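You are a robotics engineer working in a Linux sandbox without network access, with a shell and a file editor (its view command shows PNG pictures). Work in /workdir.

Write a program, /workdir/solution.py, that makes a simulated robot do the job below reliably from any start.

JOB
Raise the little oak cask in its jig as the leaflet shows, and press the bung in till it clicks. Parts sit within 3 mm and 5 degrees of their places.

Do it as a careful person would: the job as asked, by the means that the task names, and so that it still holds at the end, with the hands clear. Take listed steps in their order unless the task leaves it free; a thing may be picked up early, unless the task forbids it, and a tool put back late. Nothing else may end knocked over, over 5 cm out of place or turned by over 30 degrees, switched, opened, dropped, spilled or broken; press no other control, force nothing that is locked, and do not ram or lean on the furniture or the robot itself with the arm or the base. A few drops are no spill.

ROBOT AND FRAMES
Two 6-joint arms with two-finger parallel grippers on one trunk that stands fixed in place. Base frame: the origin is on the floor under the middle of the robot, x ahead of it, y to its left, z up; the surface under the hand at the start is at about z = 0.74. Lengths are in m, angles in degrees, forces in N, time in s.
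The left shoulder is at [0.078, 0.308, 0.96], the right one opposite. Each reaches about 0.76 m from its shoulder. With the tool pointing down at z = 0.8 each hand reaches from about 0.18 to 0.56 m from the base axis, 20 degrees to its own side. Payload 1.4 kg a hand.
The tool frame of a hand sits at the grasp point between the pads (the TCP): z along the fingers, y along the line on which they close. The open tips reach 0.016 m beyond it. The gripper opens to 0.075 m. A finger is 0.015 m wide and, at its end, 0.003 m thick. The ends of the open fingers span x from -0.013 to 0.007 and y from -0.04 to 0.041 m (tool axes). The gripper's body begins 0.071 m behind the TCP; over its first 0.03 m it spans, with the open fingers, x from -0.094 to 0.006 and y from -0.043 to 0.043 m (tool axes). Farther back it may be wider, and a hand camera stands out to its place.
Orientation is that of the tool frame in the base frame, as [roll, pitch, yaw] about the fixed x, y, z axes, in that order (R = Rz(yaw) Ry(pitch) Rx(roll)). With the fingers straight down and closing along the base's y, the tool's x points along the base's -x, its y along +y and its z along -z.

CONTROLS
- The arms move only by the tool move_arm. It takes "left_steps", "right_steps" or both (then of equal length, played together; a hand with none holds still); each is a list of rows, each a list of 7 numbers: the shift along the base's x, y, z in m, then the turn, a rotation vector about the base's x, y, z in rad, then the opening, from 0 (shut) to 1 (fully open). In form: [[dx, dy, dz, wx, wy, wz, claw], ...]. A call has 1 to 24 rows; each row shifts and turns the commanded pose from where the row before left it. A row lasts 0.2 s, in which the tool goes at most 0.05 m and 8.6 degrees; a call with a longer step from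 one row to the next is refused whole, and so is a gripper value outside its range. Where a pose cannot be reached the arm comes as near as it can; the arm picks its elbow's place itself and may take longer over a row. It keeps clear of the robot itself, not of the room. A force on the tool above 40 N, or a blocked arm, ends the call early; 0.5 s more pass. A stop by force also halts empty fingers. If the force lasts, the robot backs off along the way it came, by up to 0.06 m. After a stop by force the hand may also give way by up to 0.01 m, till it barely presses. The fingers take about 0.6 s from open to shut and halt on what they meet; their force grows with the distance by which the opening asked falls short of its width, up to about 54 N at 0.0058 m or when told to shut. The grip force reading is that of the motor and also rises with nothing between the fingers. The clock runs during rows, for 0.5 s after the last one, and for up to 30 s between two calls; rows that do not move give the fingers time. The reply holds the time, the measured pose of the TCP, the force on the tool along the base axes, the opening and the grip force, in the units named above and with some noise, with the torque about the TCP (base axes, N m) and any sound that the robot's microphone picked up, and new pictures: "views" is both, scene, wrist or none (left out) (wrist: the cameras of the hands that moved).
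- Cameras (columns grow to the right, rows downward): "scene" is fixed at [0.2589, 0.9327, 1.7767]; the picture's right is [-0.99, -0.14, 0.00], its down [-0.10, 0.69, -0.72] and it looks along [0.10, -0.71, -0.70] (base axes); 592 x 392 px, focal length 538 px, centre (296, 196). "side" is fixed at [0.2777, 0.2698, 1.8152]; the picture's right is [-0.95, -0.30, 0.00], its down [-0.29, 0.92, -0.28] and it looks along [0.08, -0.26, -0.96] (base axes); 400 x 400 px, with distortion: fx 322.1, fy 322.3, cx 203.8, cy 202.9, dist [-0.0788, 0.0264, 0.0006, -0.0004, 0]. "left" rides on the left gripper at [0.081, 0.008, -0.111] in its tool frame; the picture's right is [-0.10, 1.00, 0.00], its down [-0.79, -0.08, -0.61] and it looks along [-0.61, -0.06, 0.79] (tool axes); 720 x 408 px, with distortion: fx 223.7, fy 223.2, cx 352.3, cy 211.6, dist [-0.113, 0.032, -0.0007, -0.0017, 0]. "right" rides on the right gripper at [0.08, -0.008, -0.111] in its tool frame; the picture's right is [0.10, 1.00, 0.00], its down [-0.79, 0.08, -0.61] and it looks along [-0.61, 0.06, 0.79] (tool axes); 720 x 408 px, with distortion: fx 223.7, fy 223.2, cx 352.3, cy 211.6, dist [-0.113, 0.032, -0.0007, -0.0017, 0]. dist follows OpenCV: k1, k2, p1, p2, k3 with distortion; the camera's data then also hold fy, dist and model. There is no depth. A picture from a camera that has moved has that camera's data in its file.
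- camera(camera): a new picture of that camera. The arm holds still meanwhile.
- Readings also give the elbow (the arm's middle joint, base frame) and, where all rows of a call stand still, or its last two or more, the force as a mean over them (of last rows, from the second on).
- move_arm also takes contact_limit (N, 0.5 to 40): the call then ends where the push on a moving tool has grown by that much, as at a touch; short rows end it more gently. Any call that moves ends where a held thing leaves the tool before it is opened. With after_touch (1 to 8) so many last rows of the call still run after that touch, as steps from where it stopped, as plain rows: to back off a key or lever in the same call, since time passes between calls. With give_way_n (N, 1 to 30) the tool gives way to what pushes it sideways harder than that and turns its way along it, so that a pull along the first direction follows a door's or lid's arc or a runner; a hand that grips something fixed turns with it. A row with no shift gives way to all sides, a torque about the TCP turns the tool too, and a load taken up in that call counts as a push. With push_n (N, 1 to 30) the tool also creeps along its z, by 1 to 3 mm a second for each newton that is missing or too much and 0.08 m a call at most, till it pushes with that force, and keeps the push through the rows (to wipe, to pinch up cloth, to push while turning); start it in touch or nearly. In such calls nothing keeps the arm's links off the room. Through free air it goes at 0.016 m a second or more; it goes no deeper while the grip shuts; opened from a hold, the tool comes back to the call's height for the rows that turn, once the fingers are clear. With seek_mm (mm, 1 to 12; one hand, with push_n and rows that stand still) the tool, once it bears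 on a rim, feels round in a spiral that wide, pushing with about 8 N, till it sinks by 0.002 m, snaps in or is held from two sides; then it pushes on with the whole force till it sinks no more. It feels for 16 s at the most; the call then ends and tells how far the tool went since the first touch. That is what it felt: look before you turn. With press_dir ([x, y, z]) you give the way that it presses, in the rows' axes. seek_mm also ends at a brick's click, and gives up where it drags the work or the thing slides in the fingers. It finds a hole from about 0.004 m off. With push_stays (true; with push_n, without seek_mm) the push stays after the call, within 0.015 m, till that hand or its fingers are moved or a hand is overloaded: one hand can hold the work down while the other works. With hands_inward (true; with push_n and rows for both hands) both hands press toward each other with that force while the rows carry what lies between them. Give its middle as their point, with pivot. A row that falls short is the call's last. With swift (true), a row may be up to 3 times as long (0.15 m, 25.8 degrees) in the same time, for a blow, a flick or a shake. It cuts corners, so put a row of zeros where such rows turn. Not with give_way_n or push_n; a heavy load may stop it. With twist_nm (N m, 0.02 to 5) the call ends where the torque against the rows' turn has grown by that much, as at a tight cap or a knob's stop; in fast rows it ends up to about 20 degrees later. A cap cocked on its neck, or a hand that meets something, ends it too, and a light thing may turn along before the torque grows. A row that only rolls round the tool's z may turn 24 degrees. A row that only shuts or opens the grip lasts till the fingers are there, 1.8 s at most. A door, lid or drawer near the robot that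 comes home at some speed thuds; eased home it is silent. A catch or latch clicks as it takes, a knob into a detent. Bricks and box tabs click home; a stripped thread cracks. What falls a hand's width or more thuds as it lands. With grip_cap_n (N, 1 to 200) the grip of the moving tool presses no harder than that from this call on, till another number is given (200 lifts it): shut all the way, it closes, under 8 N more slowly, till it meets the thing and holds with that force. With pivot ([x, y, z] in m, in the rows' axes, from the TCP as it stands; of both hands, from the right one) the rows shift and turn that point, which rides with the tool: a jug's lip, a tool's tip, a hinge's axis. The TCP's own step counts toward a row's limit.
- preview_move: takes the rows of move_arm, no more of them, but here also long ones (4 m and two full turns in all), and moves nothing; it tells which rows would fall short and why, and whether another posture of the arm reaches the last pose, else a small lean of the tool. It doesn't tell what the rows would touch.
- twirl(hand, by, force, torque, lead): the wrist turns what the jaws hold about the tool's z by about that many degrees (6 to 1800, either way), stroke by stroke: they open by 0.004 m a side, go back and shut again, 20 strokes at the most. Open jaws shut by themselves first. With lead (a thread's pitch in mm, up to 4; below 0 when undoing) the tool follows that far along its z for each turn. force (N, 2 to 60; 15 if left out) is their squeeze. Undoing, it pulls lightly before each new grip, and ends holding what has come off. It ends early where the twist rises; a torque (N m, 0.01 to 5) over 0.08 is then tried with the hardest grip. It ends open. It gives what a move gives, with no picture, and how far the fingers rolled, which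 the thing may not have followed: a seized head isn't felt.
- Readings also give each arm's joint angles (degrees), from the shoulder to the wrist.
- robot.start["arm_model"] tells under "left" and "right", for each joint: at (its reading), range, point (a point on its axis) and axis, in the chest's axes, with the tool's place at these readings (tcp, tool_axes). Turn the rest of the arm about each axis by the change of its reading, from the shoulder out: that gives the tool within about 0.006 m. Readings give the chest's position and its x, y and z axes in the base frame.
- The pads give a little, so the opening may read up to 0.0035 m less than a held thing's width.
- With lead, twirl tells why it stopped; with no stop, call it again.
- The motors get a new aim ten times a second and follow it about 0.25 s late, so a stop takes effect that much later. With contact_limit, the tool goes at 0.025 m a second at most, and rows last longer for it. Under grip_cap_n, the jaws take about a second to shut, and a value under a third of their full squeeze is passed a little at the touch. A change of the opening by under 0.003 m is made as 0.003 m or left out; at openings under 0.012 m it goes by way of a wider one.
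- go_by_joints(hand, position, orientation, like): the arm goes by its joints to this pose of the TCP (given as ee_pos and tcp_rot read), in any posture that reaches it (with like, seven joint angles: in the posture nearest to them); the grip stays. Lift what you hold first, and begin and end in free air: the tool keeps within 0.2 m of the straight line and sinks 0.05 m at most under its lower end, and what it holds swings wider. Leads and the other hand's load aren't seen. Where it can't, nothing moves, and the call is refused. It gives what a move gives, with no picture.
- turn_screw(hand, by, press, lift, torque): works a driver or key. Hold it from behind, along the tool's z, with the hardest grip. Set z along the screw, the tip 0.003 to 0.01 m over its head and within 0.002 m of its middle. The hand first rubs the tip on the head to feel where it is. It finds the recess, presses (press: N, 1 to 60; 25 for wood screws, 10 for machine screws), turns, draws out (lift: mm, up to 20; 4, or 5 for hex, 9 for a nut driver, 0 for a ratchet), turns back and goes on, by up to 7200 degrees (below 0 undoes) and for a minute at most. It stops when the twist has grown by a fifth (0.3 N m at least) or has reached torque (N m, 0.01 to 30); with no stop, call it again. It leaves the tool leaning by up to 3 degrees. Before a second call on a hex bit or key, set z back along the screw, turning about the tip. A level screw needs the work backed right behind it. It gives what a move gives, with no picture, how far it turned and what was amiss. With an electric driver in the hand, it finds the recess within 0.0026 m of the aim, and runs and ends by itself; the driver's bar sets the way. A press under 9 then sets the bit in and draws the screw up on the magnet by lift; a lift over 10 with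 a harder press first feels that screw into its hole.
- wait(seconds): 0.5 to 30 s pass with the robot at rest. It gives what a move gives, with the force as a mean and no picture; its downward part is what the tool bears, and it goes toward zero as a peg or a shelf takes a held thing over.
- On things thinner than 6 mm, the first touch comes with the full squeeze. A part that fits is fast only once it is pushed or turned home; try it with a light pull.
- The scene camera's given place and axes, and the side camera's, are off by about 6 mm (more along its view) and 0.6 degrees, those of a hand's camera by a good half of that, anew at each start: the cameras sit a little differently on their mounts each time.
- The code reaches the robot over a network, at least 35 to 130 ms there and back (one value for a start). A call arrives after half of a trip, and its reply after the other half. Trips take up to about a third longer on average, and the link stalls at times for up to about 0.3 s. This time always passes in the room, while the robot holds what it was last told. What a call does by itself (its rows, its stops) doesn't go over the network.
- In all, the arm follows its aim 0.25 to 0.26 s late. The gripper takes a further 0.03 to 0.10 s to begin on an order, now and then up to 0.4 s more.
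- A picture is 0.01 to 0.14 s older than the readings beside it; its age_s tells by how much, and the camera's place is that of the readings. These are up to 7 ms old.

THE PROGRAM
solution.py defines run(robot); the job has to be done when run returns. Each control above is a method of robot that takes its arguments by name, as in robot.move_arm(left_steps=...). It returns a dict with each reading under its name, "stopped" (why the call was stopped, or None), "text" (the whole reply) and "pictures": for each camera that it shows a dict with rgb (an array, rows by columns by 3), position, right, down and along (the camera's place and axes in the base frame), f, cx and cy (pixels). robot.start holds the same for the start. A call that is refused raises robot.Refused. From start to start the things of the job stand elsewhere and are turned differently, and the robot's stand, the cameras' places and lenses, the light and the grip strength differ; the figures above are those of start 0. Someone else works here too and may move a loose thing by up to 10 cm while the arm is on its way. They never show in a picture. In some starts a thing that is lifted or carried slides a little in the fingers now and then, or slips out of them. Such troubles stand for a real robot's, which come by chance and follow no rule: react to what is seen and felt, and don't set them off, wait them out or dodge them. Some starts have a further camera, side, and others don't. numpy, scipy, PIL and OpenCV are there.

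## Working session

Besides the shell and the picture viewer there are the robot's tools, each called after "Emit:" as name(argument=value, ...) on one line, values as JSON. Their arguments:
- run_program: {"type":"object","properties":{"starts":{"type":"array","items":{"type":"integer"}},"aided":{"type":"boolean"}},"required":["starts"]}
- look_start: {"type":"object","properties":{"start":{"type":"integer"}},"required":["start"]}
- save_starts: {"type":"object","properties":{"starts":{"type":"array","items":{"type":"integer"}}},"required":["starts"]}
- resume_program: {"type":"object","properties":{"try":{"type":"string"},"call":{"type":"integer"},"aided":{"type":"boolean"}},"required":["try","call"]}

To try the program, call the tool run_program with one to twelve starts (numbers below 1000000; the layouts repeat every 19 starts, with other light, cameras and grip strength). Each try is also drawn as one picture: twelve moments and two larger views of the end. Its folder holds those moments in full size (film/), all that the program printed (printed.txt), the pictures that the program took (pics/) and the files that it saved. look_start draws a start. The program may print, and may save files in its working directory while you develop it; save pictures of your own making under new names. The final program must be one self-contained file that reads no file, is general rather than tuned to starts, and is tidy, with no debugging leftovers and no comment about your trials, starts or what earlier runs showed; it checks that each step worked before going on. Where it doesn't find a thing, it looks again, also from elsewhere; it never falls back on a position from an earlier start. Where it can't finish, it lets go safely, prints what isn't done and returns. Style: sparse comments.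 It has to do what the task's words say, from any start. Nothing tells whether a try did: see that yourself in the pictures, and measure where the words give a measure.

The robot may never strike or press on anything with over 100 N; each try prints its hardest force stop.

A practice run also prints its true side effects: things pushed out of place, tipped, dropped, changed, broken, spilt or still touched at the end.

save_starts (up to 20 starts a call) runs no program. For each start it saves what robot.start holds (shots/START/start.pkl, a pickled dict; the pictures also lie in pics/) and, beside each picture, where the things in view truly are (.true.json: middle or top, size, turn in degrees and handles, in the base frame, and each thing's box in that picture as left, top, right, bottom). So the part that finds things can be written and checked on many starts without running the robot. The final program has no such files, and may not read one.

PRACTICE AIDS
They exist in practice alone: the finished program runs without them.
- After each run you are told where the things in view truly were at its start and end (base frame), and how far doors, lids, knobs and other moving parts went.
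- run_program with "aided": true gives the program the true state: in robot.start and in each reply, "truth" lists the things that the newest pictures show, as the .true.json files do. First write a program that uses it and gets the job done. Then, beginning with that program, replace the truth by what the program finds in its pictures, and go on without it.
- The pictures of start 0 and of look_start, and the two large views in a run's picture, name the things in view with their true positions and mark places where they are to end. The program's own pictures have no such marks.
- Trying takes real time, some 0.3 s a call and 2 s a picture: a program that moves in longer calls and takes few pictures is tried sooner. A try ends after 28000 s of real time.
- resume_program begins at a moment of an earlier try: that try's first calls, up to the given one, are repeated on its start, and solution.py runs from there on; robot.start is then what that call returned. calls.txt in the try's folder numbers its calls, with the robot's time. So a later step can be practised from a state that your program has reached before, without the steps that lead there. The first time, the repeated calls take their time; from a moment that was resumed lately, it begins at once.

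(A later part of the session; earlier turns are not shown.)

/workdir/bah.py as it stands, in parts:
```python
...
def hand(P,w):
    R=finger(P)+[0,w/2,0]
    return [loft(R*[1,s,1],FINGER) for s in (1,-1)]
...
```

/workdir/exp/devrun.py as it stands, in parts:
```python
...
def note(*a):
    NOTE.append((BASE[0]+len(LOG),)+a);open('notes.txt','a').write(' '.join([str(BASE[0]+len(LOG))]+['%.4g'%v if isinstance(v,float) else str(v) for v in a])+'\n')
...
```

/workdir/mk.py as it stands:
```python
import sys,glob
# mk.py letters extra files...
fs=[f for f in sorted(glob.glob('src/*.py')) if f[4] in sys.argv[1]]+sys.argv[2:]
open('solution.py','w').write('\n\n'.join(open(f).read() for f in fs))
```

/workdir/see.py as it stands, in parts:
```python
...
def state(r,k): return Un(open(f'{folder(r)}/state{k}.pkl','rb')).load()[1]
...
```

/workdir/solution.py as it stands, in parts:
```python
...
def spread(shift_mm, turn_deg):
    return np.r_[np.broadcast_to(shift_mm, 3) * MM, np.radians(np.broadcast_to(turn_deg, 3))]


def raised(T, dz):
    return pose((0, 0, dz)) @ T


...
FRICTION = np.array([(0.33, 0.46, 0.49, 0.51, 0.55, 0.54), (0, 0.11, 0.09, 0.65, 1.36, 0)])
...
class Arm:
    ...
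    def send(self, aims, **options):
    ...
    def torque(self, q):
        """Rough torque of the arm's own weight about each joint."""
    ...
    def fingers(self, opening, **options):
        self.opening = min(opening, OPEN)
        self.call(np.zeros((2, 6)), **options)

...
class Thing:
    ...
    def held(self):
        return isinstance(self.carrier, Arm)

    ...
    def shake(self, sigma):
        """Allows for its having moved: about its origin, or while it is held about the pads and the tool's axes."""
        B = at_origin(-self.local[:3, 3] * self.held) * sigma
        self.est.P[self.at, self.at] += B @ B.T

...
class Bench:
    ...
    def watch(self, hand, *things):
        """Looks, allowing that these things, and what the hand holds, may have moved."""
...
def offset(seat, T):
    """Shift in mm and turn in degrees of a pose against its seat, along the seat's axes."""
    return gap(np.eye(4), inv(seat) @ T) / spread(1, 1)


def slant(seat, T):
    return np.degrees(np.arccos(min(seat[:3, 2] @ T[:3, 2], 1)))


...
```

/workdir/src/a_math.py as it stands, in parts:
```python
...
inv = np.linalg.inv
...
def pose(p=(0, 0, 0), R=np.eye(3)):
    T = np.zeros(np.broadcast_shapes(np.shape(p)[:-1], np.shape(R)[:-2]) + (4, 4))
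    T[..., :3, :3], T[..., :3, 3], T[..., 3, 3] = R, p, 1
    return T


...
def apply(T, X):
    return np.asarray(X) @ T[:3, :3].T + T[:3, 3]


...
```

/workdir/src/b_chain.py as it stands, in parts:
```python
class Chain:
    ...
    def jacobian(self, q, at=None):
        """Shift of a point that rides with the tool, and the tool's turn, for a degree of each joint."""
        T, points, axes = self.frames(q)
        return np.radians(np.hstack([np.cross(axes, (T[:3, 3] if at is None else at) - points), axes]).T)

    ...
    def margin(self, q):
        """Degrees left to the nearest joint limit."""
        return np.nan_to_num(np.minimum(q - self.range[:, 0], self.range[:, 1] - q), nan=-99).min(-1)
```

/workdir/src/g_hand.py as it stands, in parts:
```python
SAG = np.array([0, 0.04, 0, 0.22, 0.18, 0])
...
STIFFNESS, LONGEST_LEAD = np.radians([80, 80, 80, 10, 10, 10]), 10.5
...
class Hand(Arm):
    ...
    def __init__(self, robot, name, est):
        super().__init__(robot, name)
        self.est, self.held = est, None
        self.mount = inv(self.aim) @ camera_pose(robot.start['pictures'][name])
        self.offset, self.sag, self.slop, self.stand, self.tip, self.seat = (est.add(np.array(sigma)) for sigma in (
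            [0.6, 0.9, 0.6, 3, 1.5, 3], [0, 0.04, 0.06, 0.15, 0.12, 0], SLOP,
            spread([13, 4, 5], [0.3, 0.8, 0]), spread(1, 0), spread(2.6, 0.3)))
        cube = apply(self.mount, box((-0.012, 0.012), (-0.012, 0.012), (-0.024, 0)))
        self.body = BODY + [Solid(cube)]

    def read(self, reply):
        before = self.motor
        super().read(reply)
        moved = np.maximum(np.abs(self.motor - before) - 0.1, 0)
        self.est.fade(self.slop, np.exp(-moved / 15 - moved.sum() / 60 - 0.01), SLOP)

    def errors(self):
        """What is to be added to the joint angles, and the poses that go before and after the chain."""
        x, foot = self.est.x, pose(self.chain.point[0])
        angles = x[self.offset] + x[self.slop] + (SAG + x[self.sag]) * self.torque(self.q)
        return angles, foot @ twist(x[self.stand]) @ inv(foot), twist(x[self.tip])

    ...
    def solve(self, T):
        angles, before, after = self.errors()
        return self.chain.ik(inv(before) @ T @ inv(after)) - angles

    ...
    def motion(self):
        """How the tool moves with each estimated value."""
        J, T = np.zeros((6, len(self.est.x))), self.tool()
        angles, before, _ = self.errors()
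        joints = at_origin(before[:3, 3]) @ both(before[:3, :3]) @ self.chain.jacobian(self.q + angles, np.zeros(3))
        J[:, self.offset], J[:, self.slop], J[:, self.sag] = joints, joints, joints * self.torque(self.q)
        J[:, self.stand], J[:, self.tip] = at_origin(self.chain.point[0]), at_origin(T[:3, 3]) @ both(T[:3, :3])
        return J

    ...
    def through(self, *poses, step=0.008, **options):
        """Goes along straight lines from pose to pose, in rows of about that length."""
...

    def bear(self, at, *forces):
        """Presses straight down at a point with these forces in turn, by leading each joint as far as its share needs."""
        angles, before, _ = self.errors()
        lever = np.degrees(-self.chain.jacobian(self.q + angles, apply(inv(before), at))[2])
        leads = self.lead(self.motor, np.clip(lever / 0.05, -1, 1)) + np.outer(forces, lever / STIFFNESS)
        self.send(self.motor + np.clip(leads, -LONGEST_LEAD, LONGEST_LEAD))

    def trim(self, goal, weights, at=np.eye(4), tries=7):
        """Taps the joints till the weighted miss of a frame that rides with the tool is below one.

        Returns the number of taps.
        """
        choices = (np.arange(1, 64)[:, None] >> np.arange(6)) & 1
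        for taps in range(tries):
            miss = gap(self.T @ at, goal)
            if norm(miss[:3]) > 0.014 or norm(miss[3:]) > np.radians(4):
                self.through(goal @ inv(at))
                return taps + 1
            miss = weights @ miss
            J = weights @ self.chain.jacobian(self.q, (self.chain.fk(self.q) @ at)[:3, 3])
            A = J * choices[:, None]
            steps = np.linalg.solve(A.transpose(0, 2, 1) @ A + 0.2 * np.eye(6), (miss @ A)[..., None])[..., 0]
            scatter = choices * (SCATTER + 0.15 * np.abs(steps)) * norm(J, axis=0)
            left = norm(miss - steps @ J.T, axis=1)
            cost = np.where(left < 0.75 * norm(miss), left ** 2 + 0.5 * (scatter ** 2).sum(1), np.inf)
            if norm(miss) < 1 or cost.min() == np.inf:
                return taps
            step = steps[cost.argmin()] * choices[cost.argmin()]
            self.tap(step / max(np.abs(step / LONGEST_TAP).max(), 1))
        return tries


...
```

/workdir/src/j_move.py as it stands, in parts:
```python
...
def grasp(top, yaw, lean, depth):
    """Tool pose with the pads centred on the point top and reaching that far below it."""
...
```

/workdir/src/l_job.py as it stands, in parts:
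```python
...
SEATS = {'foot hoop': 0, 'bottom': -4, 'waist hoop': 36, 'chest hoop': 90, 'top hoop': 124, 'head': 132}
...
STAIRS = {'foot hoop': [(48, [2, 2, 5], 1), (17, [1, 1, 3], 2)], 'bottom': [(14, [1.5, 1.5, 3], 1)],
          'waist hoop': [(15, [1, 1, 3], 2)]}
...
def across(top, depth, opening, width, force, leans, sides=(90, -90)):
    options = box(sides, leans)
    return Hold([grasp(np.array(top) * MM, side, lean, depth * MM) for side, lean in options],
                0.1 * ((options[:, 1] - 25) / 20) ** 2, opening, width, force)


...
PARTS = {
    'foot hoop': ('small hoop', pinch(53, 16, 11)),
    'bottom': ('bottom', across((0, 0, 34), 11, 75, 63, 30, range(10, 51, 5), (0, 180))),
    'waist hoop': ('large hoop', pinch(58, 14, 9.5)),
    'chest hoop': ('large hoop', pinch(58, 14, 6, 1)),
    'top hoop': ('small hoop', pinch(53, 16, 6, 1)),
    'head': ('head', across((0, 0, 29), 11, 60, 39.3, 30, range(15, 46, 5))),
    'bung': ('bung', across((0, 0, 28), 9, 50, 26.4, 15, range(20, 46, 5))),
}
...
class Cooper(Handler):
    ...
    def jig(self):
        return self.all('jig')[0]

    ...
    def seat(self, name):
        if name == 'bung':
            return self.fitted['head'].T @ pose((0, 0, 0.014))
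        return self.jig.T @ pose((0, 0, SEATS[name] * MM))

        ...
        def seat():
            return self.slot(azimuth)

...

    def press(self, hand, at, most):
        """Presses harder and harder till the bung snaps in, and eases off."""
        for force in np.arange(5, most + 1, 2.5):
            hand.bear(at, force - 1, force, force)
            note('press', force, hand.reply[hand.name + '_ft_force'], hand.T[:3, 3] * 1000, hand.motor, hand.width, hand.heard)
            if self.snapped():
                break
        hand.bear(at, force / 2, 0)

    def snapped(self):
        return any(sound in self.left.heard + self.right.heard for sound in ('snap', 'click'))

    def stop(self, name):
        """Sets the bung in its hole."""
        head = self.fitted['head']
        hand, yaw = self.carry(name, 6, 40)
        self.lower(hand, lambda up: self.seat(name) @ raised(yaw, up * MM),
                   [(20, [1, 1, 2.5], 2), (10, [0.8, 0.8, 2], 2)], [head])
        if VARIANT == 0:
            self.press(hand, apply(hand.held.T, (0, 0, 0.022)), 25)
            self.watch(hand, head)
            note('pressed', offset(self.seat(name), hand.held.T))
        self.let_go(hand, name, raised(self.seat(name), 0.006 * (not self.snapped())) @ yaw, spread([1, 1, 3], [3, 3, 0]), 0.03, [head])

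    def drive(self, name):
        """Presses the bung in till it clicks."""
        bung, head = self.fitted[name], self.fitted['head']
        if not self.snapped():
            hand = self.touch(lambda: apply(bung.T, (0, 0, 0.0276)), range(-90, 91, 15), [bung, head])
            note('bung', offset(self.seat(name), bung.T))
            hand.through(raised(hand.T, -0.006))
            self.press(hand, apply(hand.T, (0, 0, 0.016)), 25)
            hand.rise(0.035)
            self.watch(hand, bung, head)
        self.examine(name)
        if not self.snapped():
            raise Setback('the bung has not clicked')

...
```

View /workdir/v/a.png

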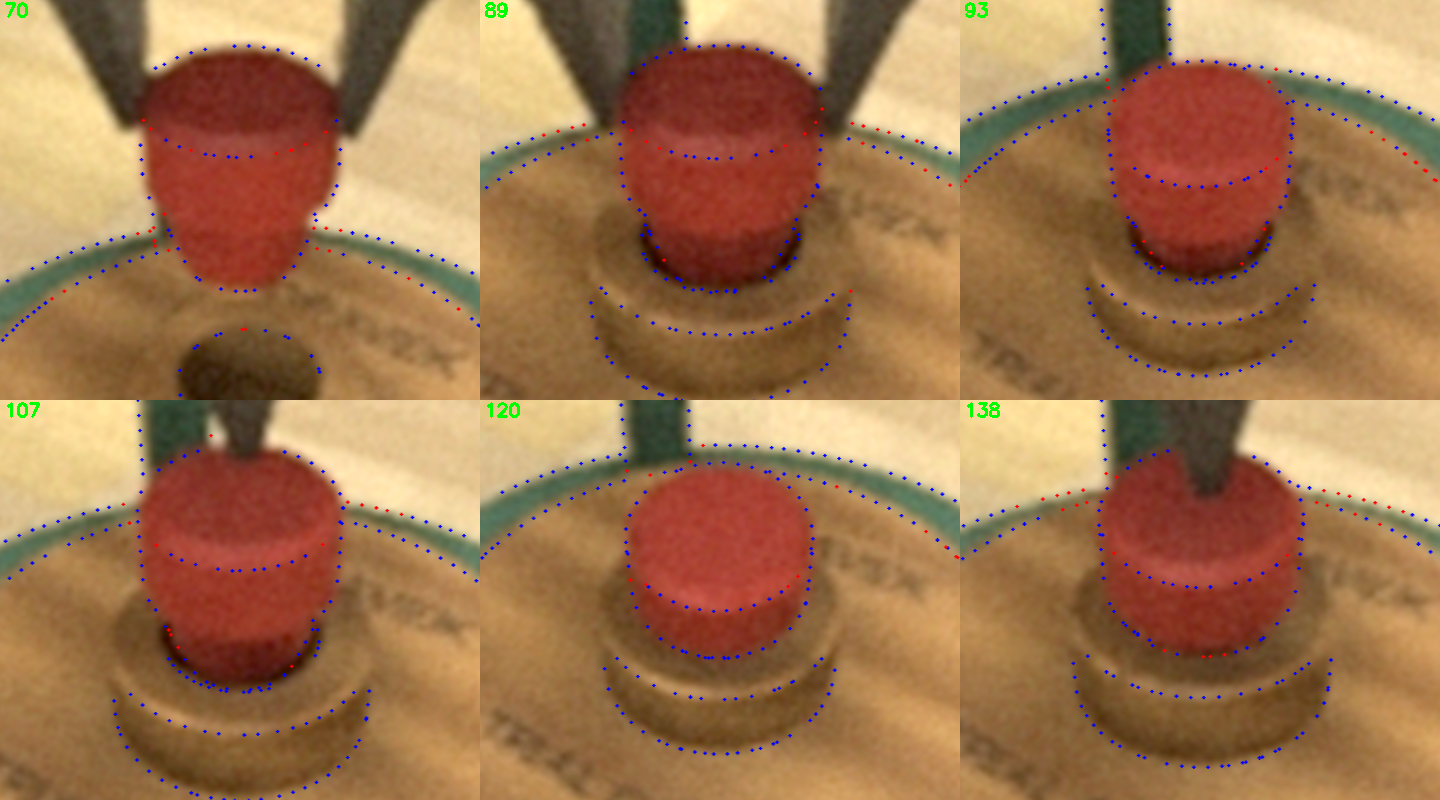

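```bash
cd /workdir && export OMP_NUM_THREADS=1 && cat dev.py zv.py | head -40; cat > t12.py <<'E'
from see import *
for r in '022_start9','022_start0','022_start1','022_start4','022_start8':
    j=state(r,2)
    for h in j.right,j.left:
        out=[]
        for lean in range(10,41,3):
            best=None
            for yaw in range(-90,91,5):
                T=j.jig.T@pose((0,0,.146+.011))@grasp(np.array((0,0,.028)),yaw,lean,.011)
                q=h.solve(T);m=h.chain.margin(q)
                if m>1 and q[2]>20:
                    at=apply(j.jig.T,(0,0,.146+.011+.02));angles,before,_=h.errors()
                    lv=np.degrees(-h.chain.jacobian(q+angles,apply(inv(before),at))[2])
                    s=max(abs(lv[3]),abs(lv[4]))
                    if best is None or s<best[0]: best=(s,yaw,q,lv)
            if best and len(out)<3: out.append(1);print(r,h.name,lean,best[1],best[2].round(0),(best[3]*1000).round(0))
print(h.chain.range,h.chain.wrist,h.chain.length)
E
python3 t12.py; grep -n "STEP\|plan.*bung" runs/021_start9/notes.txt | tail -8;  grep -n "STEP\|plan.*bung" runs/021_start1/notes.txt | tail -8
```

```text
import glob,pickle,time,json,sys,os
def _load(*names):
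    for f in sorted(glob.glob('/workdir/src/*.py')):
        if os.path.basename(f)[0] in names: exec(compile(open(f).read(),f,'exec'),globals())
_load(*os.environ.get('PARTS','abcdefghijklmnopqrs'))
np.set_printoptions(precision=3,suppress=True,linewidth=200)
def load(i): return pickle.load(open(f'/workdir/shots/{i}/start.pkl','rb'))
def truth(i): return json.load(open(f'/workdir/shots/{i}/pics/000_scene.true.json'))['things']
def pic(path):
    p=json.load(open(path.replace('.png','.json'))); p['rgb']=cv2.imread(path)[...,::-1].copy(); return p
def chest(s): return pose(s['chest position'],Rot.from_matrix(np.array(s['chest axes']).T).as_matrix())
def note(*a): print(*a)
from calib import *
def zoomed(p,cam,th,at,f=1000,size=(480,400),draw=True):
    pc=Picture(p);L=pc.lens;z=apply(inv(cam),at);z/=norm(z);x=np.cross(z,cam[2,:3]);x/=norm(x);R=np.c_[x,np.cross(z,x),z]
    g=np.mgrid[:size[1],:size[0]];X=np.stack([(g[1]-size[0]/2)/f,(g[0]-size[1]/2)/f,g[0]*0+1],-1)@R.T
    m=L.pixels(X).astype('f4');im=cv2.remap(p['rgb'],m[...,0],m[...,1],cv2.INTER_LANCZOS4)[...,::-1].astype('f4');im=(255*(im/np.percentile(im,99.5)).clip(0,1)**.8).astype('u1')
    sc=Scene(L,cam,[(t.mesh,t.T) for t in th])
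    for i,t in enumerate(th):
        if not draw or getattr(t,'kind','')=='fingers': continue
        o=sc.outline(i)
        if len(o['X']):
            d,s=pc.edges(o,2);P=apply(inv(cam)@t.T,o['X'])@R;uv=P[:,:2]/P[:,2:]*f+np.array(size)/2
            for u,ok in zip(uv,(s>.3)&(abs(d)<1.3)):
                if abs(u).max()<2000: cv2.circle(im,tuple(np.round(u*8).astype(int)),9,(255,0,0) if ok else (0,0,255),-1,16,3)
    return im
if __name__=='__main__':
  ims=[]
  for s,h,k in [(3,'right',17),(14,'right',19),(9,'left',21),(1,'left',17),(2,'right',19),(12,'right',17)]:
    st,LOG,NOTE=logs(f'009_start{s}');C=pickle.load(open(f'cal_{s}.pkl','rb'));n=[n for n in NOTE if n[0]=='shot' and n[1]==h][k];p=LOG[n[2]][2]['pictures'][h];cam=C[h][2][k]['T']
    th=[t for t in loose(Filter(),truth(s)) if t.kind=='large hoop'];t=min(th,key=lambda t:norm(t.T[:3,3]-cam[:3,3]));ims.append(zoomed(p,cam,[t],t.T[:3,3]))
  grid(ims,3)
022_start9 right 22 20 [29. 60. 21. 75. 94.  5.] [ -0. 513. 283.  49.  -2.  -0.]
022_start9 right 25 65 [ 27.  60.  22.  76.  75. -40.] [ -0. 512. 283.  48.  21.  -1.]
022_start9 right 28 -20 [ 32.  60.  21.  78. 112.  45.] [ -0. 512. 281.  47. -31.   0.]
022_start9 left 40 -20 [ 38.  63.  23.  62. 103.  13.] [  0. 595. 358. 118. -18.   0.]
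022_start0 right 25 50 [ 27.  59.  23.  74.  81. -25.] [ -0. 520. 292.  57.  15.  -1.]
022_start0 right 28 65 [ 25.  58.  26.  73.  73. -40.] [ -0. 519. 296.  58.  28.  -1.]
022_start0 right 31 75 [ 24.  59.  24.  75.  67. -51.] [ -0. 519. 292.  55.  40.  -1.]
022_start0 left 37 -25 [37. 63. 21. 63. 96.  9.] [  0. 584. 348. 111. -11.  -0.]
022_start0 left 40 -10 [ 39.  60.  27.  59. 108.  23.] [  0. 584. 353. 111. -29.  -0.]
022_start1 right 25 55 [ 26.  59.  23.  74.  79. -26.] [ -0. 517. 291.  55.  17.  -1.]
022_start1 right 28 70 [ 25.  60.  22.  76.  71. -42.] [ -0. 516. 288.  54.  30.  -1.]
022_start1 right 31 75 [ 24.  56.  29.  72.  67. -47.] [ -0. 515. 296.  56.  39.  -1.]
022_start1 left 34 -35 [37. 62. 20. 62. 91. -1.] [  0. 571. 335.  99.   0.  -1.]
022_start1 left 37 -10 [ 40.  62.  22.  61. 107.  22.] [  0. 570. 336.  98. -27.  -0.]
022_start1 left 40 0 [ 42.  63.  21.  62. 115.  31.] [  0. 569. 333.  95. -42.  -0.]
022_start4 right 25 55 [ 25.  59.  23.  75.  76. -24.] [ -0. 517. 290.  54.  17.  -1.]
022_start4 right 28 70 [ 24.  60.  21.  78.  69. -40.] [ -0. 516. 287.  52.  30.  -1.]
022_start4 right 31 75 [ 22.  57.  28.  74.  64. -45.] [ -0. 516. 294.  54.  40.  -1.]
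022_start4 left 37 -15 [ 37.  60.  27.  60. 101.  22.] [  0. 576. 347. 106. -21.  -0.]
022_start4 left 40 -5 [ 39.  58.  31.  58. 108.  31.] [  0. 575. 350. 106. -35.  -0.]
022_start8 right 25 60 [ 25.  59.  23.  76.  74. -32.] [ -0. 514. 286.  49.  20.  -1.]
022_start8 right 28 70 [ 24.  57.  27.  74.  68. -43.] [ -0. 513. 291.  51.  31.  -1.]
022_start8 right 31 80 [ 22.  60.  21.  79.  62. -53.] [ -0. 512. 282.  46.  43.  -1.]
022_start8 left 37 -55 [ 34.  61.  24.  60.  79. -18.] [  0. 577. 345. 105.  22.  -0.]
022_start8 left 40 -5 [ 41.  61.  25.  60. 114.  28.] [  0. 577. 344. 104. -36.  -0.]
[[-148.  173.]
 [ -88.  118.]
 [   2.  175.]
 [ -88.   88.]
 [   2.  178.]
 [-118.  118.]] [-0.044  0.    -0.166] [0.264 0.252 0.074]
111:508 STEP 11 (140,) 153
122:549 STEP 12 (180,) 160
134:594 STEP 13 ('chest hoop',) 167
149:645 STEP 14 ('top hoop',) 179
166:686 STEP 15 () 194
178:723 STEP 16 () 209
179:723 plan 0.007248 right bung [ 494.7 -462.3] lean 30 [  -0.   -0. -110.]
187:752 STEP 17 () 215
109:460 STEP 11 (140,) 149
120:502 STEP 12 (180,) 160
133:546 STEP 13 ('chest hoop',) 168
148:601 STEP 14 ('top hoop',) 180
167:681 STEP 15 () 197
179:718 STEP 16 () 211
180:718 plan 0.02508 right bung [ 505.6 -459.4] lean 35 [  -0.   -0. -110.]
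188:753 STEP 17 () 218
```

```bash
cd /workdir && cat src/f_track.py
```

```text
def at_origin(p):
    """Turns a shift and turn about the point p into the same motion about the origin."""
    A = np.eye(6)
    A[:3, 3:] = np.cross(p, np.eye(3)).T
    return A


def both(R):
    return np.kron(np.eye(2), R)


class Filter:
    """Everything that is estimated, as one vector with its covariance."""

    def __init__(self):
        self.x, self.P = np.zeros(0), np.zeros((0, 0))

    def add(self, sigma):
        n, k = len(self.x), len(sigma)
        self.x, self.P = np.pad(self.x, (0, k)), np.pad(self.P, (0, k))
        self.reset(slice(n, n + k), sigma)
        return slice(n, n + k)

    def reset(self, at, sigma, follows=0):
        """Begins some values anew; their errors may follow those of the others."""
        A = np.eye(len(self.x))
        A[at] = follows
        self.x[at], self.P = 0, A @ self.P @ A.T
        self.loosen(at, sigma)

    def loosen(self, at, sigma):
        self.P[at, at] += np.diag(np.square(sigma))

    def fade(self, at, keep, sigma):
        self.x[at] *= keep
        self.P[at] *= keep[:, None]
        self.P[:, at] *= keep
        self.loosen(at, sigma * np.sqrt(1 - keep ** 2))


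class Thing:
    """A part or fixture. Its pose is kept in the frame of what carries it: a hand, the jig or else the room."""

    def __init__(self, est, kind, T, sigma):
        self.est, self.kind, self.mesh = est, kind, MESH[kind]
        self.rest, self.carrier, self.play, self.at = T, None, None, est.add(sigma)
        self.seen, self.shown = 0.0, 0

    @property
    def held(self):
        return isinstance(self.carrier, Arm)

    @property
    def frame(self):
        return self.carrier.T if self.carrier else np.eye(4)

    @property
    def local(self):
        return nudge(self.rest, self.est.x[self.at])

    @property
    def T(self):
        return self.frame @ self.local

    def put(self, T, sigma, carrier=None, follows=None):
        """Sets the pose; its error may follow the motion of something in the room."""
        A = 0 if follows is None else inv(at_origin(T[:3, 3])) @ follows
        self.carrier, self.play = carrier, None
        self.rest = inv(self.frame) @ T
        self.est.reset(self.at, sigma, A)

    def seat(self, T, play, carrier):
        """Takes it to lie in a seat, which it can leave only by the given play."""
        self.put(T, play, carrier)
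        self.play = play

    def shake(self, sigma):
        """Allows for its having moved: about its origin, or while it is held about the pads and the tool's axes."""
        B = at_origin(-self.local[:3, 3] * self.held) * sigma
        self.est.P[self.at, self.at] += B @ B.T

    def stir(self):
        """Allows for what it may have done between two pictures."""
        if self.play is not None:
            self.est.fade(self.at, np.full(6, 0.9), self.play)
        else:
            self.shake(spread(0.15, 0.3) if self.held else spread([0.4, 0.4, 0.1], 0.3))

    def motion(self):
        J = self.carrier.motion() if self.carrier else np.zeros((6, len(self.est.x)))
        J[:, self.at] = at_origin(self.T[:3, 3]) @ both(self.frame[:3, :3])
        return J


class Fingers:
    kind = 'fingers'

    def __init__(self, hand):
        self.mesh, self.T, self.motion = hand_mesh(hand.width), hand.tool(), hand.motion


def pixel_gradient(lens, camera, points, T):
    """How far each edge point moves along its normal for a small motion of its body."""
    X = apply(T, points['X'])
    P = apply(inv(camera), X)
    uv = lens.pixels(P)
    G = np.stack([((lens.pixels(P + 1e-6 * e) - uv) * points['normal']).sum(1) for e in camera[:3, :3]], 1) / 1e-6
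    return np.c_[G, np.cross(X, G)], ((uv - points['uv']) * points['normal']).sum(1)


def suit(tone, uv, normal, step, beside):
    return likeness(sample(tone, uv + beside * normal) - sample(tone, uv - beside * normal), step).mean(-1)


def hunt(picture, camera, mesh, start, half, step=0.003, few=50):
    """The best shift of a mesh on a level plane, up to half each way, and how well it suits the picture there."""
    points = Scene(picture.lens, camera, [(mesh, start)]).outline(0)
    if len(points['X']) < 12:
        return 0.0, start
    points = select(points, np.linspace(0, len(points['X']) - 1, few).astype(int))
    span = np.arange(-half, half + step / 2, step)
    shifts = box(span, span, [0])
    X = apply(inv(camera) @ start, points['X']) + (shifts @ camera[:3, :3])[:, None]
    merit = suit(picture.tone, picture.lens.pixels(X.astype('f4')), points['normal'], points['step'], 2)
    return merit.max(), pose(shifts[merit.argmax()]) @ start


def search(est, hand, picture, things, others=()):
    """Moves the estimate, as far as the first thing's place is in doubt, to where the edges suit the picture best."""
    camera, rng = hand.camera(), np.random.default_rng(0)
    scene = Scene(picture.lens, camera, [(b.mesh, b.T) for b in list(things) + list(others)])
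    motions = [thing.motion() - hand.camera_motion() for thing in things]
    w, U = np.linalg.eigh(motions[0] @ est.P @ motions[0].T)
    basis = est.P @ motions[0].T @ U / np.sqrt(w + 1e-12)
    found = []
    for i, (thing, J) in enumerate(zip(things, motions)):
        points = scene.outline(i, 4.0)
        X = apply(thing.T, points['X'])
        shifts = [J[:3] @ b + np.cross(J[3:] @ b, X) for b in basis.T]
        found.append((apply(inv(camera), X), np.stack(shifts, 1) @ camera[:3, :3], points['normal'], points['step']))
    X, shifts, normal, step = map(np.concatenate, zip(*found))
    if len(X) < 10:
        return 0.0
    tries, width = np.zeros((1, 6)), 1.3
    for count, beside, few in ((3000, 4, 120), (1200, 3, 200), (600, 2, 300), (300, 1.5, 300)):
        k = slice(None, None, len(X) // few + 1)
        tries = np.r_[tries, tries[rng.integers(len(tries), size=count)] + width * rng.normal(size=(count, 6))]
        uv = picture.lens.pixels(X[k] + np.tensordot(tries, shifts[k], (1, 1)))
        tone = cv2.GaussianBlur(picture.tone, (0, 0), beside / 3)
        merit = suit(tone, uv, normal[k], step[k], beside) - 0.002 * (tries ** 2).sum(1)
        tries, width = tries[np.argsort(-merit)[:count // 60]], width * 0.35
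    est.x = est.x + basis @ tries[0]
    return merit.max()


def align(est, hand, picture, things, others=(), rough=False):
    """Corrects the estimate so that the things' edges lie on the picture's; the others only hide them."""
    x0, P = est.x.copy(), est.P
    if rough:
        search(est, hand, picture, things, others)
    for limit in (7, 4, 2.5, 2):
        bodies = list(things) + list(others)
        camera = hand.camera()
        scene = Scene(picture.lens, camera, [(b.mesh, b.T) for b in bodies])
        found, widest = [], 0
        for i, thing in enumerate(things):
            points = scene.outline(i)
            thing.points, thing.shown, thing.seen = points, len(points['X']), 0.0
            if thing.shown > 5:
                J = thing.motion() - hand.camera_motion()
                G = pixel_gradient(picture.lens, camera, points, thing.T)[0]
                doubt = np.sqrt(np.percentile(np.einsum('ni,ij,nj->n', G, J @ P @ J.T, G), 80))
                reach = min(limit, 2 + 2.5 * doubt)
                offset, suits = picture.edges(points, reach)
                thing.seen = np.average(np.minimum(2 * suits, 1) * (np.abs(offset) < 1.3), weights=points['border'] + 0.1)
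                found.append((thing, J, G, offset, suits * np.where(points['lone'], 1, 0.3), reach))
        step, total = np.zeros(len(x0)), np.zeros_like(P)
        for scale in (0.7, 0.4, 0.3):
            total, pull = np.zeros_like(P), np.zeros(len(x0))
            for thing, J, G, offset, weight, reach in found:
                w = weight / (1 + ((offset - G @ (J @ step)) / (scale * reach)) ** 2) ** 2 / (0.5 + 0.15 * reach) ** 2
                A = at_origin(thing.T[:3, 3]) * spread(0.12, 0.1)
                H = G.T @ (G * w[:, None])
                soften = inv(np.eye(6) + H @ A @ A.T)
                total += J.T @ soften @ H @ J
                pull += J.T @ soften @ G.T @ (w * offset)
            step = np.linalg.solve(np.eye(len(x0)) + P @ total, P @ pull + x0 - est.x)
        est.x = est.x + step
    after = np.linalg.solve(np.eye(len(x0)) + P @ total, P)
    est.P = (after + after.T) / 2
```

```bash
cd /workdir && python3 - <<'E'
import re
p='src/g_hand.py';s=open(p).read()
s=s.replace("self.est, self.held = est, None\n","self.est, self.held, self.borne = est, None, np.zeros(6)\n")
s=s.replace("(SAG + x[self.sag]) * self.torque(self.q)\n","(SAG + x[self.sag]) * (self.torque(self.q) - self.borne)\n")
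s=s.replace("J[:, self.offset], J[:, self.slop], J[:, self.sag] = joints, joints, joints * self.torque(self.q)",
 "J[:, self.offset] = J[:, self.slop] = joints\n        J[:, self.sag] = joints * (self.torque(self.q) - self.borne)")
a=s.index("    def bear(");b=s.index("    def trim(")
s=s[:a]+'''    def bear(self, at, force, aside=(0, 0)):
        """Presses straight down at a point, and steers that point aside, by leading each joint as its share needs."""
        angles, before, _ = self.errors()
        J = self.chain.jacobian(self.q + angles, apply(inv(before), at))[:3]
        borne, step = -force * np.degrees(J[2]), np.zeros(6)
        step[:3] = np.linalg.solve(J[:, :3], np.r_[np.clip(aside, -0.002, 0.002), -0.001 * (force > 0)])
        drag = np.clip(step / 0.15, -1, 1) * (FRICTION[0] + FRICTION[1] * np.abs(self.torque(self.q) - borne))
        lead = np.clip(self.lead(self.motor) + step + drag + borne / STIFFNESS, -LONGEST_LEAD, LONGEST_LEAD)
        self.borne = borne
        self.send([self.motor + lead] * 2)

'''+s[b:]
open(p,'w').write(s)
p='src/l_job.py';s=open(p).read()
a=s.index("    def press(");b=s.index("    def snapped(")
s=s[:a]+'''    def press(self, hand, bung, height):
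        """Presses harder and harder, keeping the bung upright, till it snaps in; then eases off."""
        head = self.fitted['head']
        try:
            for force in range(3, 26, 2):
                spot = apply(bung.T, (0, 0, height))
                hand.bear(spot, force, -head.T[:2, :2] @ apply(inv(head.T), spot)[:2])
                if self.snapped():
                    break
                bung.shake(spread(0.4, [1, 1, 1]) if bung.held else spread([0.3, 0.3, 1.5], [2, 2, 0]))
                self.watch(hand, *{bung, head} - {hand.held})
                note('press', force, hand.reply[hand.name + '_ft_force'], hand.T[:3, 3] * 1000, hand.motor, offset(self.seat('bung'), bung.T)[:3],
                     apply(inv(head.T), apply(bung.T, (0, 0, height)))[:2] * 1000, slant(head.T, bung.T), bung.seen, head.seen, offset(self.jig.T, head.T)[:3])
                if slant(head.T, bung.T) > 10:
                    break
        finally:
            note('pressed', force, hand.reply[hand.name + '_ft_force'], hand.heard)
            hand.bear(spot, 0)

'''+s[b:]
s=s.replace("[(20, [1, 1, 2.5], 2), (10, [0.8, 0.8, 2], 2)], [head])","[(22, [1.5, 1.5, 3], 1), (14, [0.8, 0.8, 2], 2)], [head])")
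s=s.replace("""            self.press(hand, apply(hand.held.T, (0, 0, 0.022)), 25)
""","""            hand.fingers(0, grip_cap_n=35)
            self.press(hand, hand.held, 0.022)
""")
s=s.replace("raised(self.seat(name), 0.006 * (not self.snapped())) @ yaw, spread([1, 1, 3], [3, 3, 0])","raised(self.seat(name), 0.009 * (not self.snapped())) @ yaw, spread([1, 1, 3], [4, 4, 0])")
s=s.replace("""            hand.through(raised(hand.T, -0.006))
            self.press(hand, apply(hand.T, (0, 0, 0.016)), 25)
""","""            hand.through(raised(hand.T, -0.004))
            self.press(hand, bung, 0.0276)
""")
s=s.replace("across((0, 0, 28), 9, 50, 26.4, 15, range(20, 46, 5))","across((0, 0, 28), 9, 50, 26.4, 15, range(22, 47, 3))")
open(p,'w').write(s)
E
cat > exp/bung.py <<'E'
SEATS['head']=0;STAIRS['head']=[(48,[2,2,5],1),(17,[1,1,3],2)]
PARTS['bung']=('bung',across((0,0,28),9,50,26.4,15,(25,28,31,37,43)));PARTS['bung'][1].drawback*=20
def steps(self):
    global VARIANT
    VARIANT=int(round(self.left.robot.start['left_ee_pos'][0]*1e4))%2^1;note('VARIANT',VARIANT)
    yield self.survey,()
    yield self.attempt,(self.lay,'head')
    yield self.stop,('bung',)
    yield self.drive,('bung',)
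    yield self.park,(self.right,)
Cooper.steps=steps
E
python3 mk.py abcdefghijklmnopq exp/devrun.py exp/bung.py; python3 -c "import ast;ast.parse(open('solution.py').read())"
```

```text
(no output)
```

Emit:
run_program(starts=[0,1,4,8,9,6], aided=true)

```text
start 0: the program ran to its end; ended at 209 s after 104 calls; force stops 0; side effects: none; picture: runs/023_start0/film.png
truly, at the start (base frame, m): small hoop middle [0.384, 0.156, 0.748], turned -76.0 degrees; large hoop middle [0.415, -0.259, 0.747], turned -96.0 degrees; large hoop middle [0.423, 0.306, 0.747], turned -89.0 degrees; small hoop middle [0.386, -0.436, 0.748], turned -91.0 degrees; cask bottom middle [0.376, 0.026, 0.757], turned -98.0 degrees; oak stave middle [0.508, 0.092, 0.818], turned -90.0 degrees; oak stave middle [0.508, 0.148, 0.818], turned -90.0 degrees; oak stave middle [0.508, 0.204, 0.818], turned -90.0 degrees; oak stave middle [0.508, 0.26, 0.818], turned -90.0 degrees; oak stave middle [0.508, 0.316, 0.818], turned -90.0 degrees; oak stave middle [0.508, -0.192, 0.818], turned -90.0 degrees; oak stave middle [0.508, -0.248, 0.818], turned -90.0 degrees; oak stave middle [0.508, -0.304, 0.818], turned -90.0 degrees; oak stave middle [0.508, -0.36, 0.818], turned -90.0 degrees; cask head middle [0.413, -0.118, 0.754], turned -84.0 degrees; bung middle [0.482, -0.475, 0.754], turned -58.0 degrees
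truly, at the end (base frame, m): small hoop middle [0.384, 0.156, 0.748], turned -76.0 degrees; large hoop middle [0.415, -0.259, 0.747], turned -96.0 degrees; large hoop middle [0.423, 0.306, 0.747], turned -89.0 degrees; small hoop middle [0.386, -0.436, 0.748], turned -91.0 degrees; cask bottom middle [0.376, 0.026, 0.757], turned -98.0 degrees; oak stave middle [0.508, 0.092, 0.818], turned -90.0 degrees; oak stave middle [0.508, 0.148, 0.818], turned -90.0 degrees; oak stave middle [0.508, 0.204, 0.818], turned -90.0 degrees; oak stave middle [0.508, 0.26, 0.818], turned -90.0 degrees; oak stave middle [0.508, 0.316, 0.818], turned -90.0 degrees; oak stave middle [0.508, -0.192, 0.818], turned -90.0 degrees; oak stave middle [0.508, -0.248, 0.818], turned -90.0 degrees; oak stave middle [0.508, -0.304, 0.818], turned -90.0 degrees; oak stave middle [0.508, -0.36, 0.818], turned -90.0 degrees; cask head middle [0.538, -0.051, 0.77], turned -82.0 degrees; bung middle [0.538, -0.051, 0.785], turned -7.0 degrees

start 1: the program ran to its end; ended at 328 s after 143 calls; force stops 0; side effects: none; picture: runs/023_start1/film.png
truly, at the start (base frame, m): small hoop middle [0.401, 0.142, 0.748], turned -89.0 degrees; large hoop middle [0.409, -0.262, 0.747], turned -91.0 degrees; large hoop middle [0.391, 0.283, 0.747], turned -88.0 degrees; small hoop middle [0.412, -0.411, 0.748], turned -88.0 degrees; cask bottom middle [0.419, 0.017, 0.757], turned -98.0 degrees; oak stave middle [0.508, 0.092, 0.818], turned -90.0 degrees; oak stave middle [0.508, 0.148, 0.818], turned -90.0 degrees; oak stave middle [0.508, 0.204, 0.818], turned -90.0 degrees; oak stave middle [0.508, 0.26, 0.818], turned -90.0 degrees; oak stave middle [0.508, 0.316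, 0.818], turned -90.0 degrees; oak stave middle [0.508, -0.192, 0.818], turned -90.0 degrees; oak stave middle [0.508, -0.248, 0.818], turned -90.0 degrees; oak stave middle [0.508, -0.304, 0.818], turned -90.0 degrees; oak stave middle [0.508, -0.36, 0.818], turned -90.0 degrees; cask head middle [0.377, -0.11, 0.754], turned -78.0 degrees; bung middle [0.509, -0.461, 0.754], turned -101.0 degrees
truly, at the end (base frame, m): small hoop middle [0.401, 0.142, 0.748], turned -89.0 degrees; large hoop middle [0.409, -0.262, 0.747], turned -91.0 degrees; large hoop middle [0.391, 0.283, 0.747], turned -88.0 degrees; small hoop middle [0.412, -0.411, 0.748], turned -88.0 degrees; cask bottom middle [0.419, 0.017, 0.757], turned -98.0 degrees; oak stave middle [0.508, 0.092, 0.818], turned -90.0 degrees; oak stave middle [0.508, 0.148, 0.818], turned -90.0 degrees; oak stave middle [0.508, 0.204, 0.818], turned -90.0 degrees; oak stave middle [0.508, 0.26, 0.818], turned -90.0 degrees; oak stave middle [0.508, 0.316, 0.818], turned -90.0 degrees; oak stave middle [0.508, -0.192, 0.818], turned -90.0 degrees; oak stave middle [0.508, -0.248, 0.818], turned -90.0 degrees; oak stave middle [0.508, -0.304, 0.818], turned -90.0 degrees; oak stave middle [0.508, -0.36, 0.818], turned -90.0 degrees; cask head middle [0.541, -0.05, 0.77], turned -82.0 degrees; bung middle [0.541, -0.05, 0.786], turned -57.0 degrees

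start 4: the program ran to its end; ended at 213 s after 115 calls; force stops 0; side effects: none; picture: runs/023_start4/film.png
truly, at the start (base frame, m): small hoop middle [0.392, 0.148, 0.748], turned -85.0 degrees; large hoop middle [0.413, -0.262, 0.747], turned -89.0 degrees; large hoop middle [0.402, 0.294, 0.747], turned -80.0 degrees; small hoop middle [0.423, -0.421, 0.748], turned -93.0 degrees; cask bottom middle [0.399, 0.022, 0.757], turned -91.0 degrees; oak stave middle [0.508, 0.092, 0.818], turned -90.0 degrees; oak stave middle [0.508, 0.148, 0.818], turned -90.0 degrees; oak stave middle [0.508, 0.204, 0.818], turned -90.0 degrees; oak stave middle [0.508, 0.26, 0.818], turned -90.0 degrees; oak stave middle [0.508, 0.316, 0.818], turned -90.0 degrees; oak stave middle [0.508, -0.192, 0.818], turned -90.0 degrees; oak stave middle [0.508, -0.248, 0.818], turned -90.0 degrees; oak stave middle [0.508, -0.304, 0.818], turned -90.0 degrees; oak stave middle [0.508, -0.36, 0.818], turned -90.0 degrees; cask head middle [0.376, -0.107, 0.754], turned -85.0 degrees; bung middle [0.631, -0.431, 0.754], turned -104.0 degrees
truly, at the end (base frame, m): small hoop middle [0.392, 0.148, 0.748], turned -85.0 degrees; large hoop middle [0.413, -0.262, 0.747], turned -89.0 degrees; large hoop middle [0.402, 0.294, 0.747], turned -80.0 degrees; small hoop middle [0.423, -0.421, 0.748], turned -93.0 degrees; cask bottom middle [0.399, 0.022, 0.757], turned -91.0 degrees; oak stave middle [0.508, 0.092, 0.818], turned -90.0 degrees; oak stave middle [0.508, 0.148, 0.818], turned -90.0 degrees; oak stave middle [0.508, 0.204, 0.818], turned -90.0 degrees; oak stave middle [0.508, 0.26, 0.818], turned -90.0 degrees; oak stave middle [0.508, 0.316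, 0.818], turned -90.0 degrees; oak stave middle [0.508, -0.192, 0.818], turned -90.0 degrees; oak stave middle [0.508, -0.248, 0.818], turned -90.0 degrees; oak stave middle [0.508, -0.304, 0.818], turned -90.0 degrees; oak stave middle [0.508, -0.36, 0.818], turned -90.0 degrees; cask head middle [0.541, -0.05, 0.77], turned -90.0 degrees; bung middle [0.543, -0.049, 0.791], turned -57.0 degrees
3 Setback('the bung has not clicked')

start 8: the program ran to its end; ended at 143 s after 59 calls; force stops 0; side effects: cask bung is still touched; picture: runs/023_start8/film.png
truly, at the start (base frame, m): small hoop middle [0.398, 0.167, 0.748], turned -97.0 degrees; large hoop middle [0.394, -0.239, 0.747], turned -94.0 degrees; large hoop middle [0.395, 0.339, 0.747], turned -96.0 degrees; small hoop middle [0.404, -0.379, 0.748], turned -89.0 degrees; cask bottom middle [0.436, 0.021, 0.757], turned -85.0 degrees; oak stave middle [0.508, 0.092, 0.818], turned -90.0 degrees; oak stave middle [0.508, 0.148, 0.818], turned -90.0 degrees; oak stave middle [0.508, 0.204, 0.818], turned -90.0 degrees; oak stave middle [0.508, 0.26, 0.818], turned -90.0 degrees; oak stave middle [0.508, 0.316, 0.818], turned -90.0 degrees; oak stave middle [0.508, -0.192, 0.818], turned -90.0 degrees; oak stave middle [0.508, -0.248, 0.818], turned -90.0 degrees; oak stave middle [0.508, -0.304, 0.818], turned -90.0 degrees; oak stave middle [0.508, -0.36, 0.818], turned -90.0 degrees; cask head middle [0.396, -0.101, 0.754], turned -82.0 degrees; bung middle [0.521, -0.479, 0.754], turned -76.0 degrees
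truly, at the end (base frame, m): small hoop middle [0.398, 0.167, 0.748], turned -97.0 degrees; large hoop middle [0.394, -0.239, 0.747], turned -94.0 degrees; large hoop middle [0.395, 0.339, 0.747], turned -96.0 degrees; small hoop middle [0.404, -0.379, 0.748], turned -89.0 degrees; cask bottom middle [0.436, 0.021, 0.757], turned -85.0 degrees; oak stave middle [0.508, 0.092, 0.818], turned -90.0 degrees; oak stave middle [0.508, 0.148, 0.818], turned -90.0 degrees; oak stave middle [0.508, 0.204, 0.818], turned -90.0 degrees; oak stave middle [0.508, 0.26, 0.818], turned -90.0 degrees; oak stave middle [0.508, 0.316, 0.818], turned -90.0 degrees; oak stave middle [0.508, -0.192, 0.818], turned -90.0 degrees; oak stave middle [0.508, -0.248, 0.818], turned -90.0 degrees; oak stave middle [0.508, -0.304, 0.818], turned -90.0 degrees; oak stave middle [0.508, -0.36, 0.818], turned -90.0 degrees; cask head middle [0.543, -0.049, 0.77], turned -92.0 degrees; bung middle [0.522, -0.478, 0.754], turned -76.0 degrees
2 Halted('stopped in row 1 (right hand): the held thing left the tool; the commanded pose is now the measured one')

start 9: the program ran to its end; ended at 199 s after 97 calls; force stops 0; side effects: none; picture: runs/023_start9/film.png
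truly, at the start (base frame, m): small hoop middle [0.423, 0.141, 0.748], turned -84.0 degrees; large hoop middle [0.41, -0.257, 0.747], turned -89.0 degrees; large hoop middle [0.403, 0.316, 0.747], turned -108.0 degrees; small hoop middle [0.378, -0.44, 0.748], turned -85.0 degrees; cask bottom middle [0.373, 0.02, 0.757], turned -89.0 degrees; oak stave middle [0.508, 0.092, 0.818], turned -90.0 degrees; oak stave middle [0.508, 0.148, 0.818], turned -90.0 degrees; oak stave middle [0.508, 0.204, 0.818], turned -90.0 degrees; oak stave middle [0.508, 0.26, 0.818], turned -90.0 degrees; oak stave middle [0.508, 0.316, 0.818], turned -90.0 degrees; oak stave middle [0.508, -0.192, 0.818], turned -90.0 degrees; oak stave middle [0.508, -0.248, 0.818], turned -90.0 degrees; oak stave middle [0.508, -0.304, 0.818], turned -90.0 degrees; oak stave middle [0.508, -0.36, 0.818], turned -90.0 degrees; cask head middle [0.424, -0.121, 0.754], turned -90.0 degrees; bung middle [0.49, -0.464, 0.754], turned -100.0 degrees
truly, at the end (base frame, m): small hoop middle [0.423, 0.141, 0.748], turned -84.0 degrees; large hoop middle [0.41, -0.257, 0.747], turned -89.0 degrees; large hoop middle [0.403, 0.316, 0.747], turned -108.0 degrees; small hoop middle [0.378, -0.44, 0.748], turned -85.0 degrees; cask bottom middle [0.373, 0.02, 0.757], turned -89.0 degrees; oak stave middle [0.508, 0.092, 0.818], turned -90.0 degrees; oak stave middle [0.508, 0.148, 0.818], turned -90.0 degrees; oak stave middle [0.508, 0.204, 0.818], turned -90.0 degrees; oak stave middle [0.508, 0.26, 0.818], turned -90.0 degrees; oak stave middle [0.508, 0.316, 0.818], turned -90.0 degrees; oak stave middle [0.508, -0.192, 0.818], turned -90.0 degrees; oak stave middle [0.508, -0.248, 0.818], turned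 -90.0 degrees; oak stave middle [0.508, -0.304, 0.818], turned -90.0 degrees; oak stave middle [0.508, -0.36, 0.818], turned -90.0 degrees; cask head middle [0.541, -0.05, 0.77], turned -90.0 degrees; bung middle [0.541, -0.05, 0.785], turned -48.0 degrees

start 6: the program ran to its end; ended at 257 s after 116 calls; force stops 0; side effects: none; picture: runs/023_start6/film.png
truly, at the start (base frame, m): small hoop middle [0.418, 0.153, 0.748], turned -95.0 degrees; large hoop middle [0.416, -0.256, 0.747], turned -92.0 degrees; large hoop middle [0.418, 0.288, 0.747], turned -90.0 degrees; small hoop middle [0.396, -0.433, 0.748], turned -111.0 degrees; cask bottom middle [0.399, 0.025, 0.757], turned -95.0 degrees; oak stave middle [0.508, 0.092, 0.818], turned -90.0 degrees; oak stave middle [0.508, 0.148, 0.818], turned -90.0 degrees; oak stave middle [0.508, 0.204, 0.818], turned -90.0 degrees; oak stave middle [0.508, 0.26, 0.818], turned -90.0 degrees; oak stave middle [0.508, 0.316, 0.818], turned -90.0 degrees; oak stave middle [0.508, -0.192, 0.818], turned -90.0 degrees; oak stave middle [0.508, -0.248, 0.818], turned -90.0 degrees; oak stave middle [0.508, -0.304, 0.818], turned -90.0 degrees; oak stave middle [0.508, -0.36, 0.818], turned -90.0 degrees; cask head middle [0.38, -0.107, 0.754], turned -85.0 degrees; bung middle [0.507, -0.443, 0.754], turned -112.0 degrees
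truly, at the end (base frame, m): small hoop middle [0.418, 0.153, 0.748], turned -95.0 degrees; large hoop middle [0.416, -0.256, 0.747], turned -92.0 degrees; large hoop middle [0.418, 0.288, 0.747], turned -90.0 degrees; small hoop middle [0.396, -0.433, 0.748], turned -111.0 degrees; cask bottom middle [0.399, 0.025, 0.757], turned -95.0 degrees; oak stave middle [0.508, 0.092, 0.818], turned -90.0 degrees; oak stave middle [0.508, 0.148, 0.818], turned -90.0 degrees; oak stave middle [0.508, 0.204, 0.818], turned -90.0 degrees; oak stave middle [0.508, 0.26, 0.818], turned -90.0 degrees; oak stave middle [0.508, 0.316, 0.818], turned -90.0 degrees; oak stave middle [0.508, -0.192, 0.818], turned -90.0 degrees; oak stave middle [0.508, -0.248, 0.818], turned -90.0 degrees; oak stave middle [0.508, -0.304, 0.818], turned -90.0 degrees; oak stave middle [0.508, -0.36, 0.818], turned -90.0 degrees; cask head middle [0.541, -0.049, 0.77], turned -85.0 degrees; bung middle [0.543, -0.049, 0.791], turned -164.0 degrees
3 Setback('the bung has not clicked')
```

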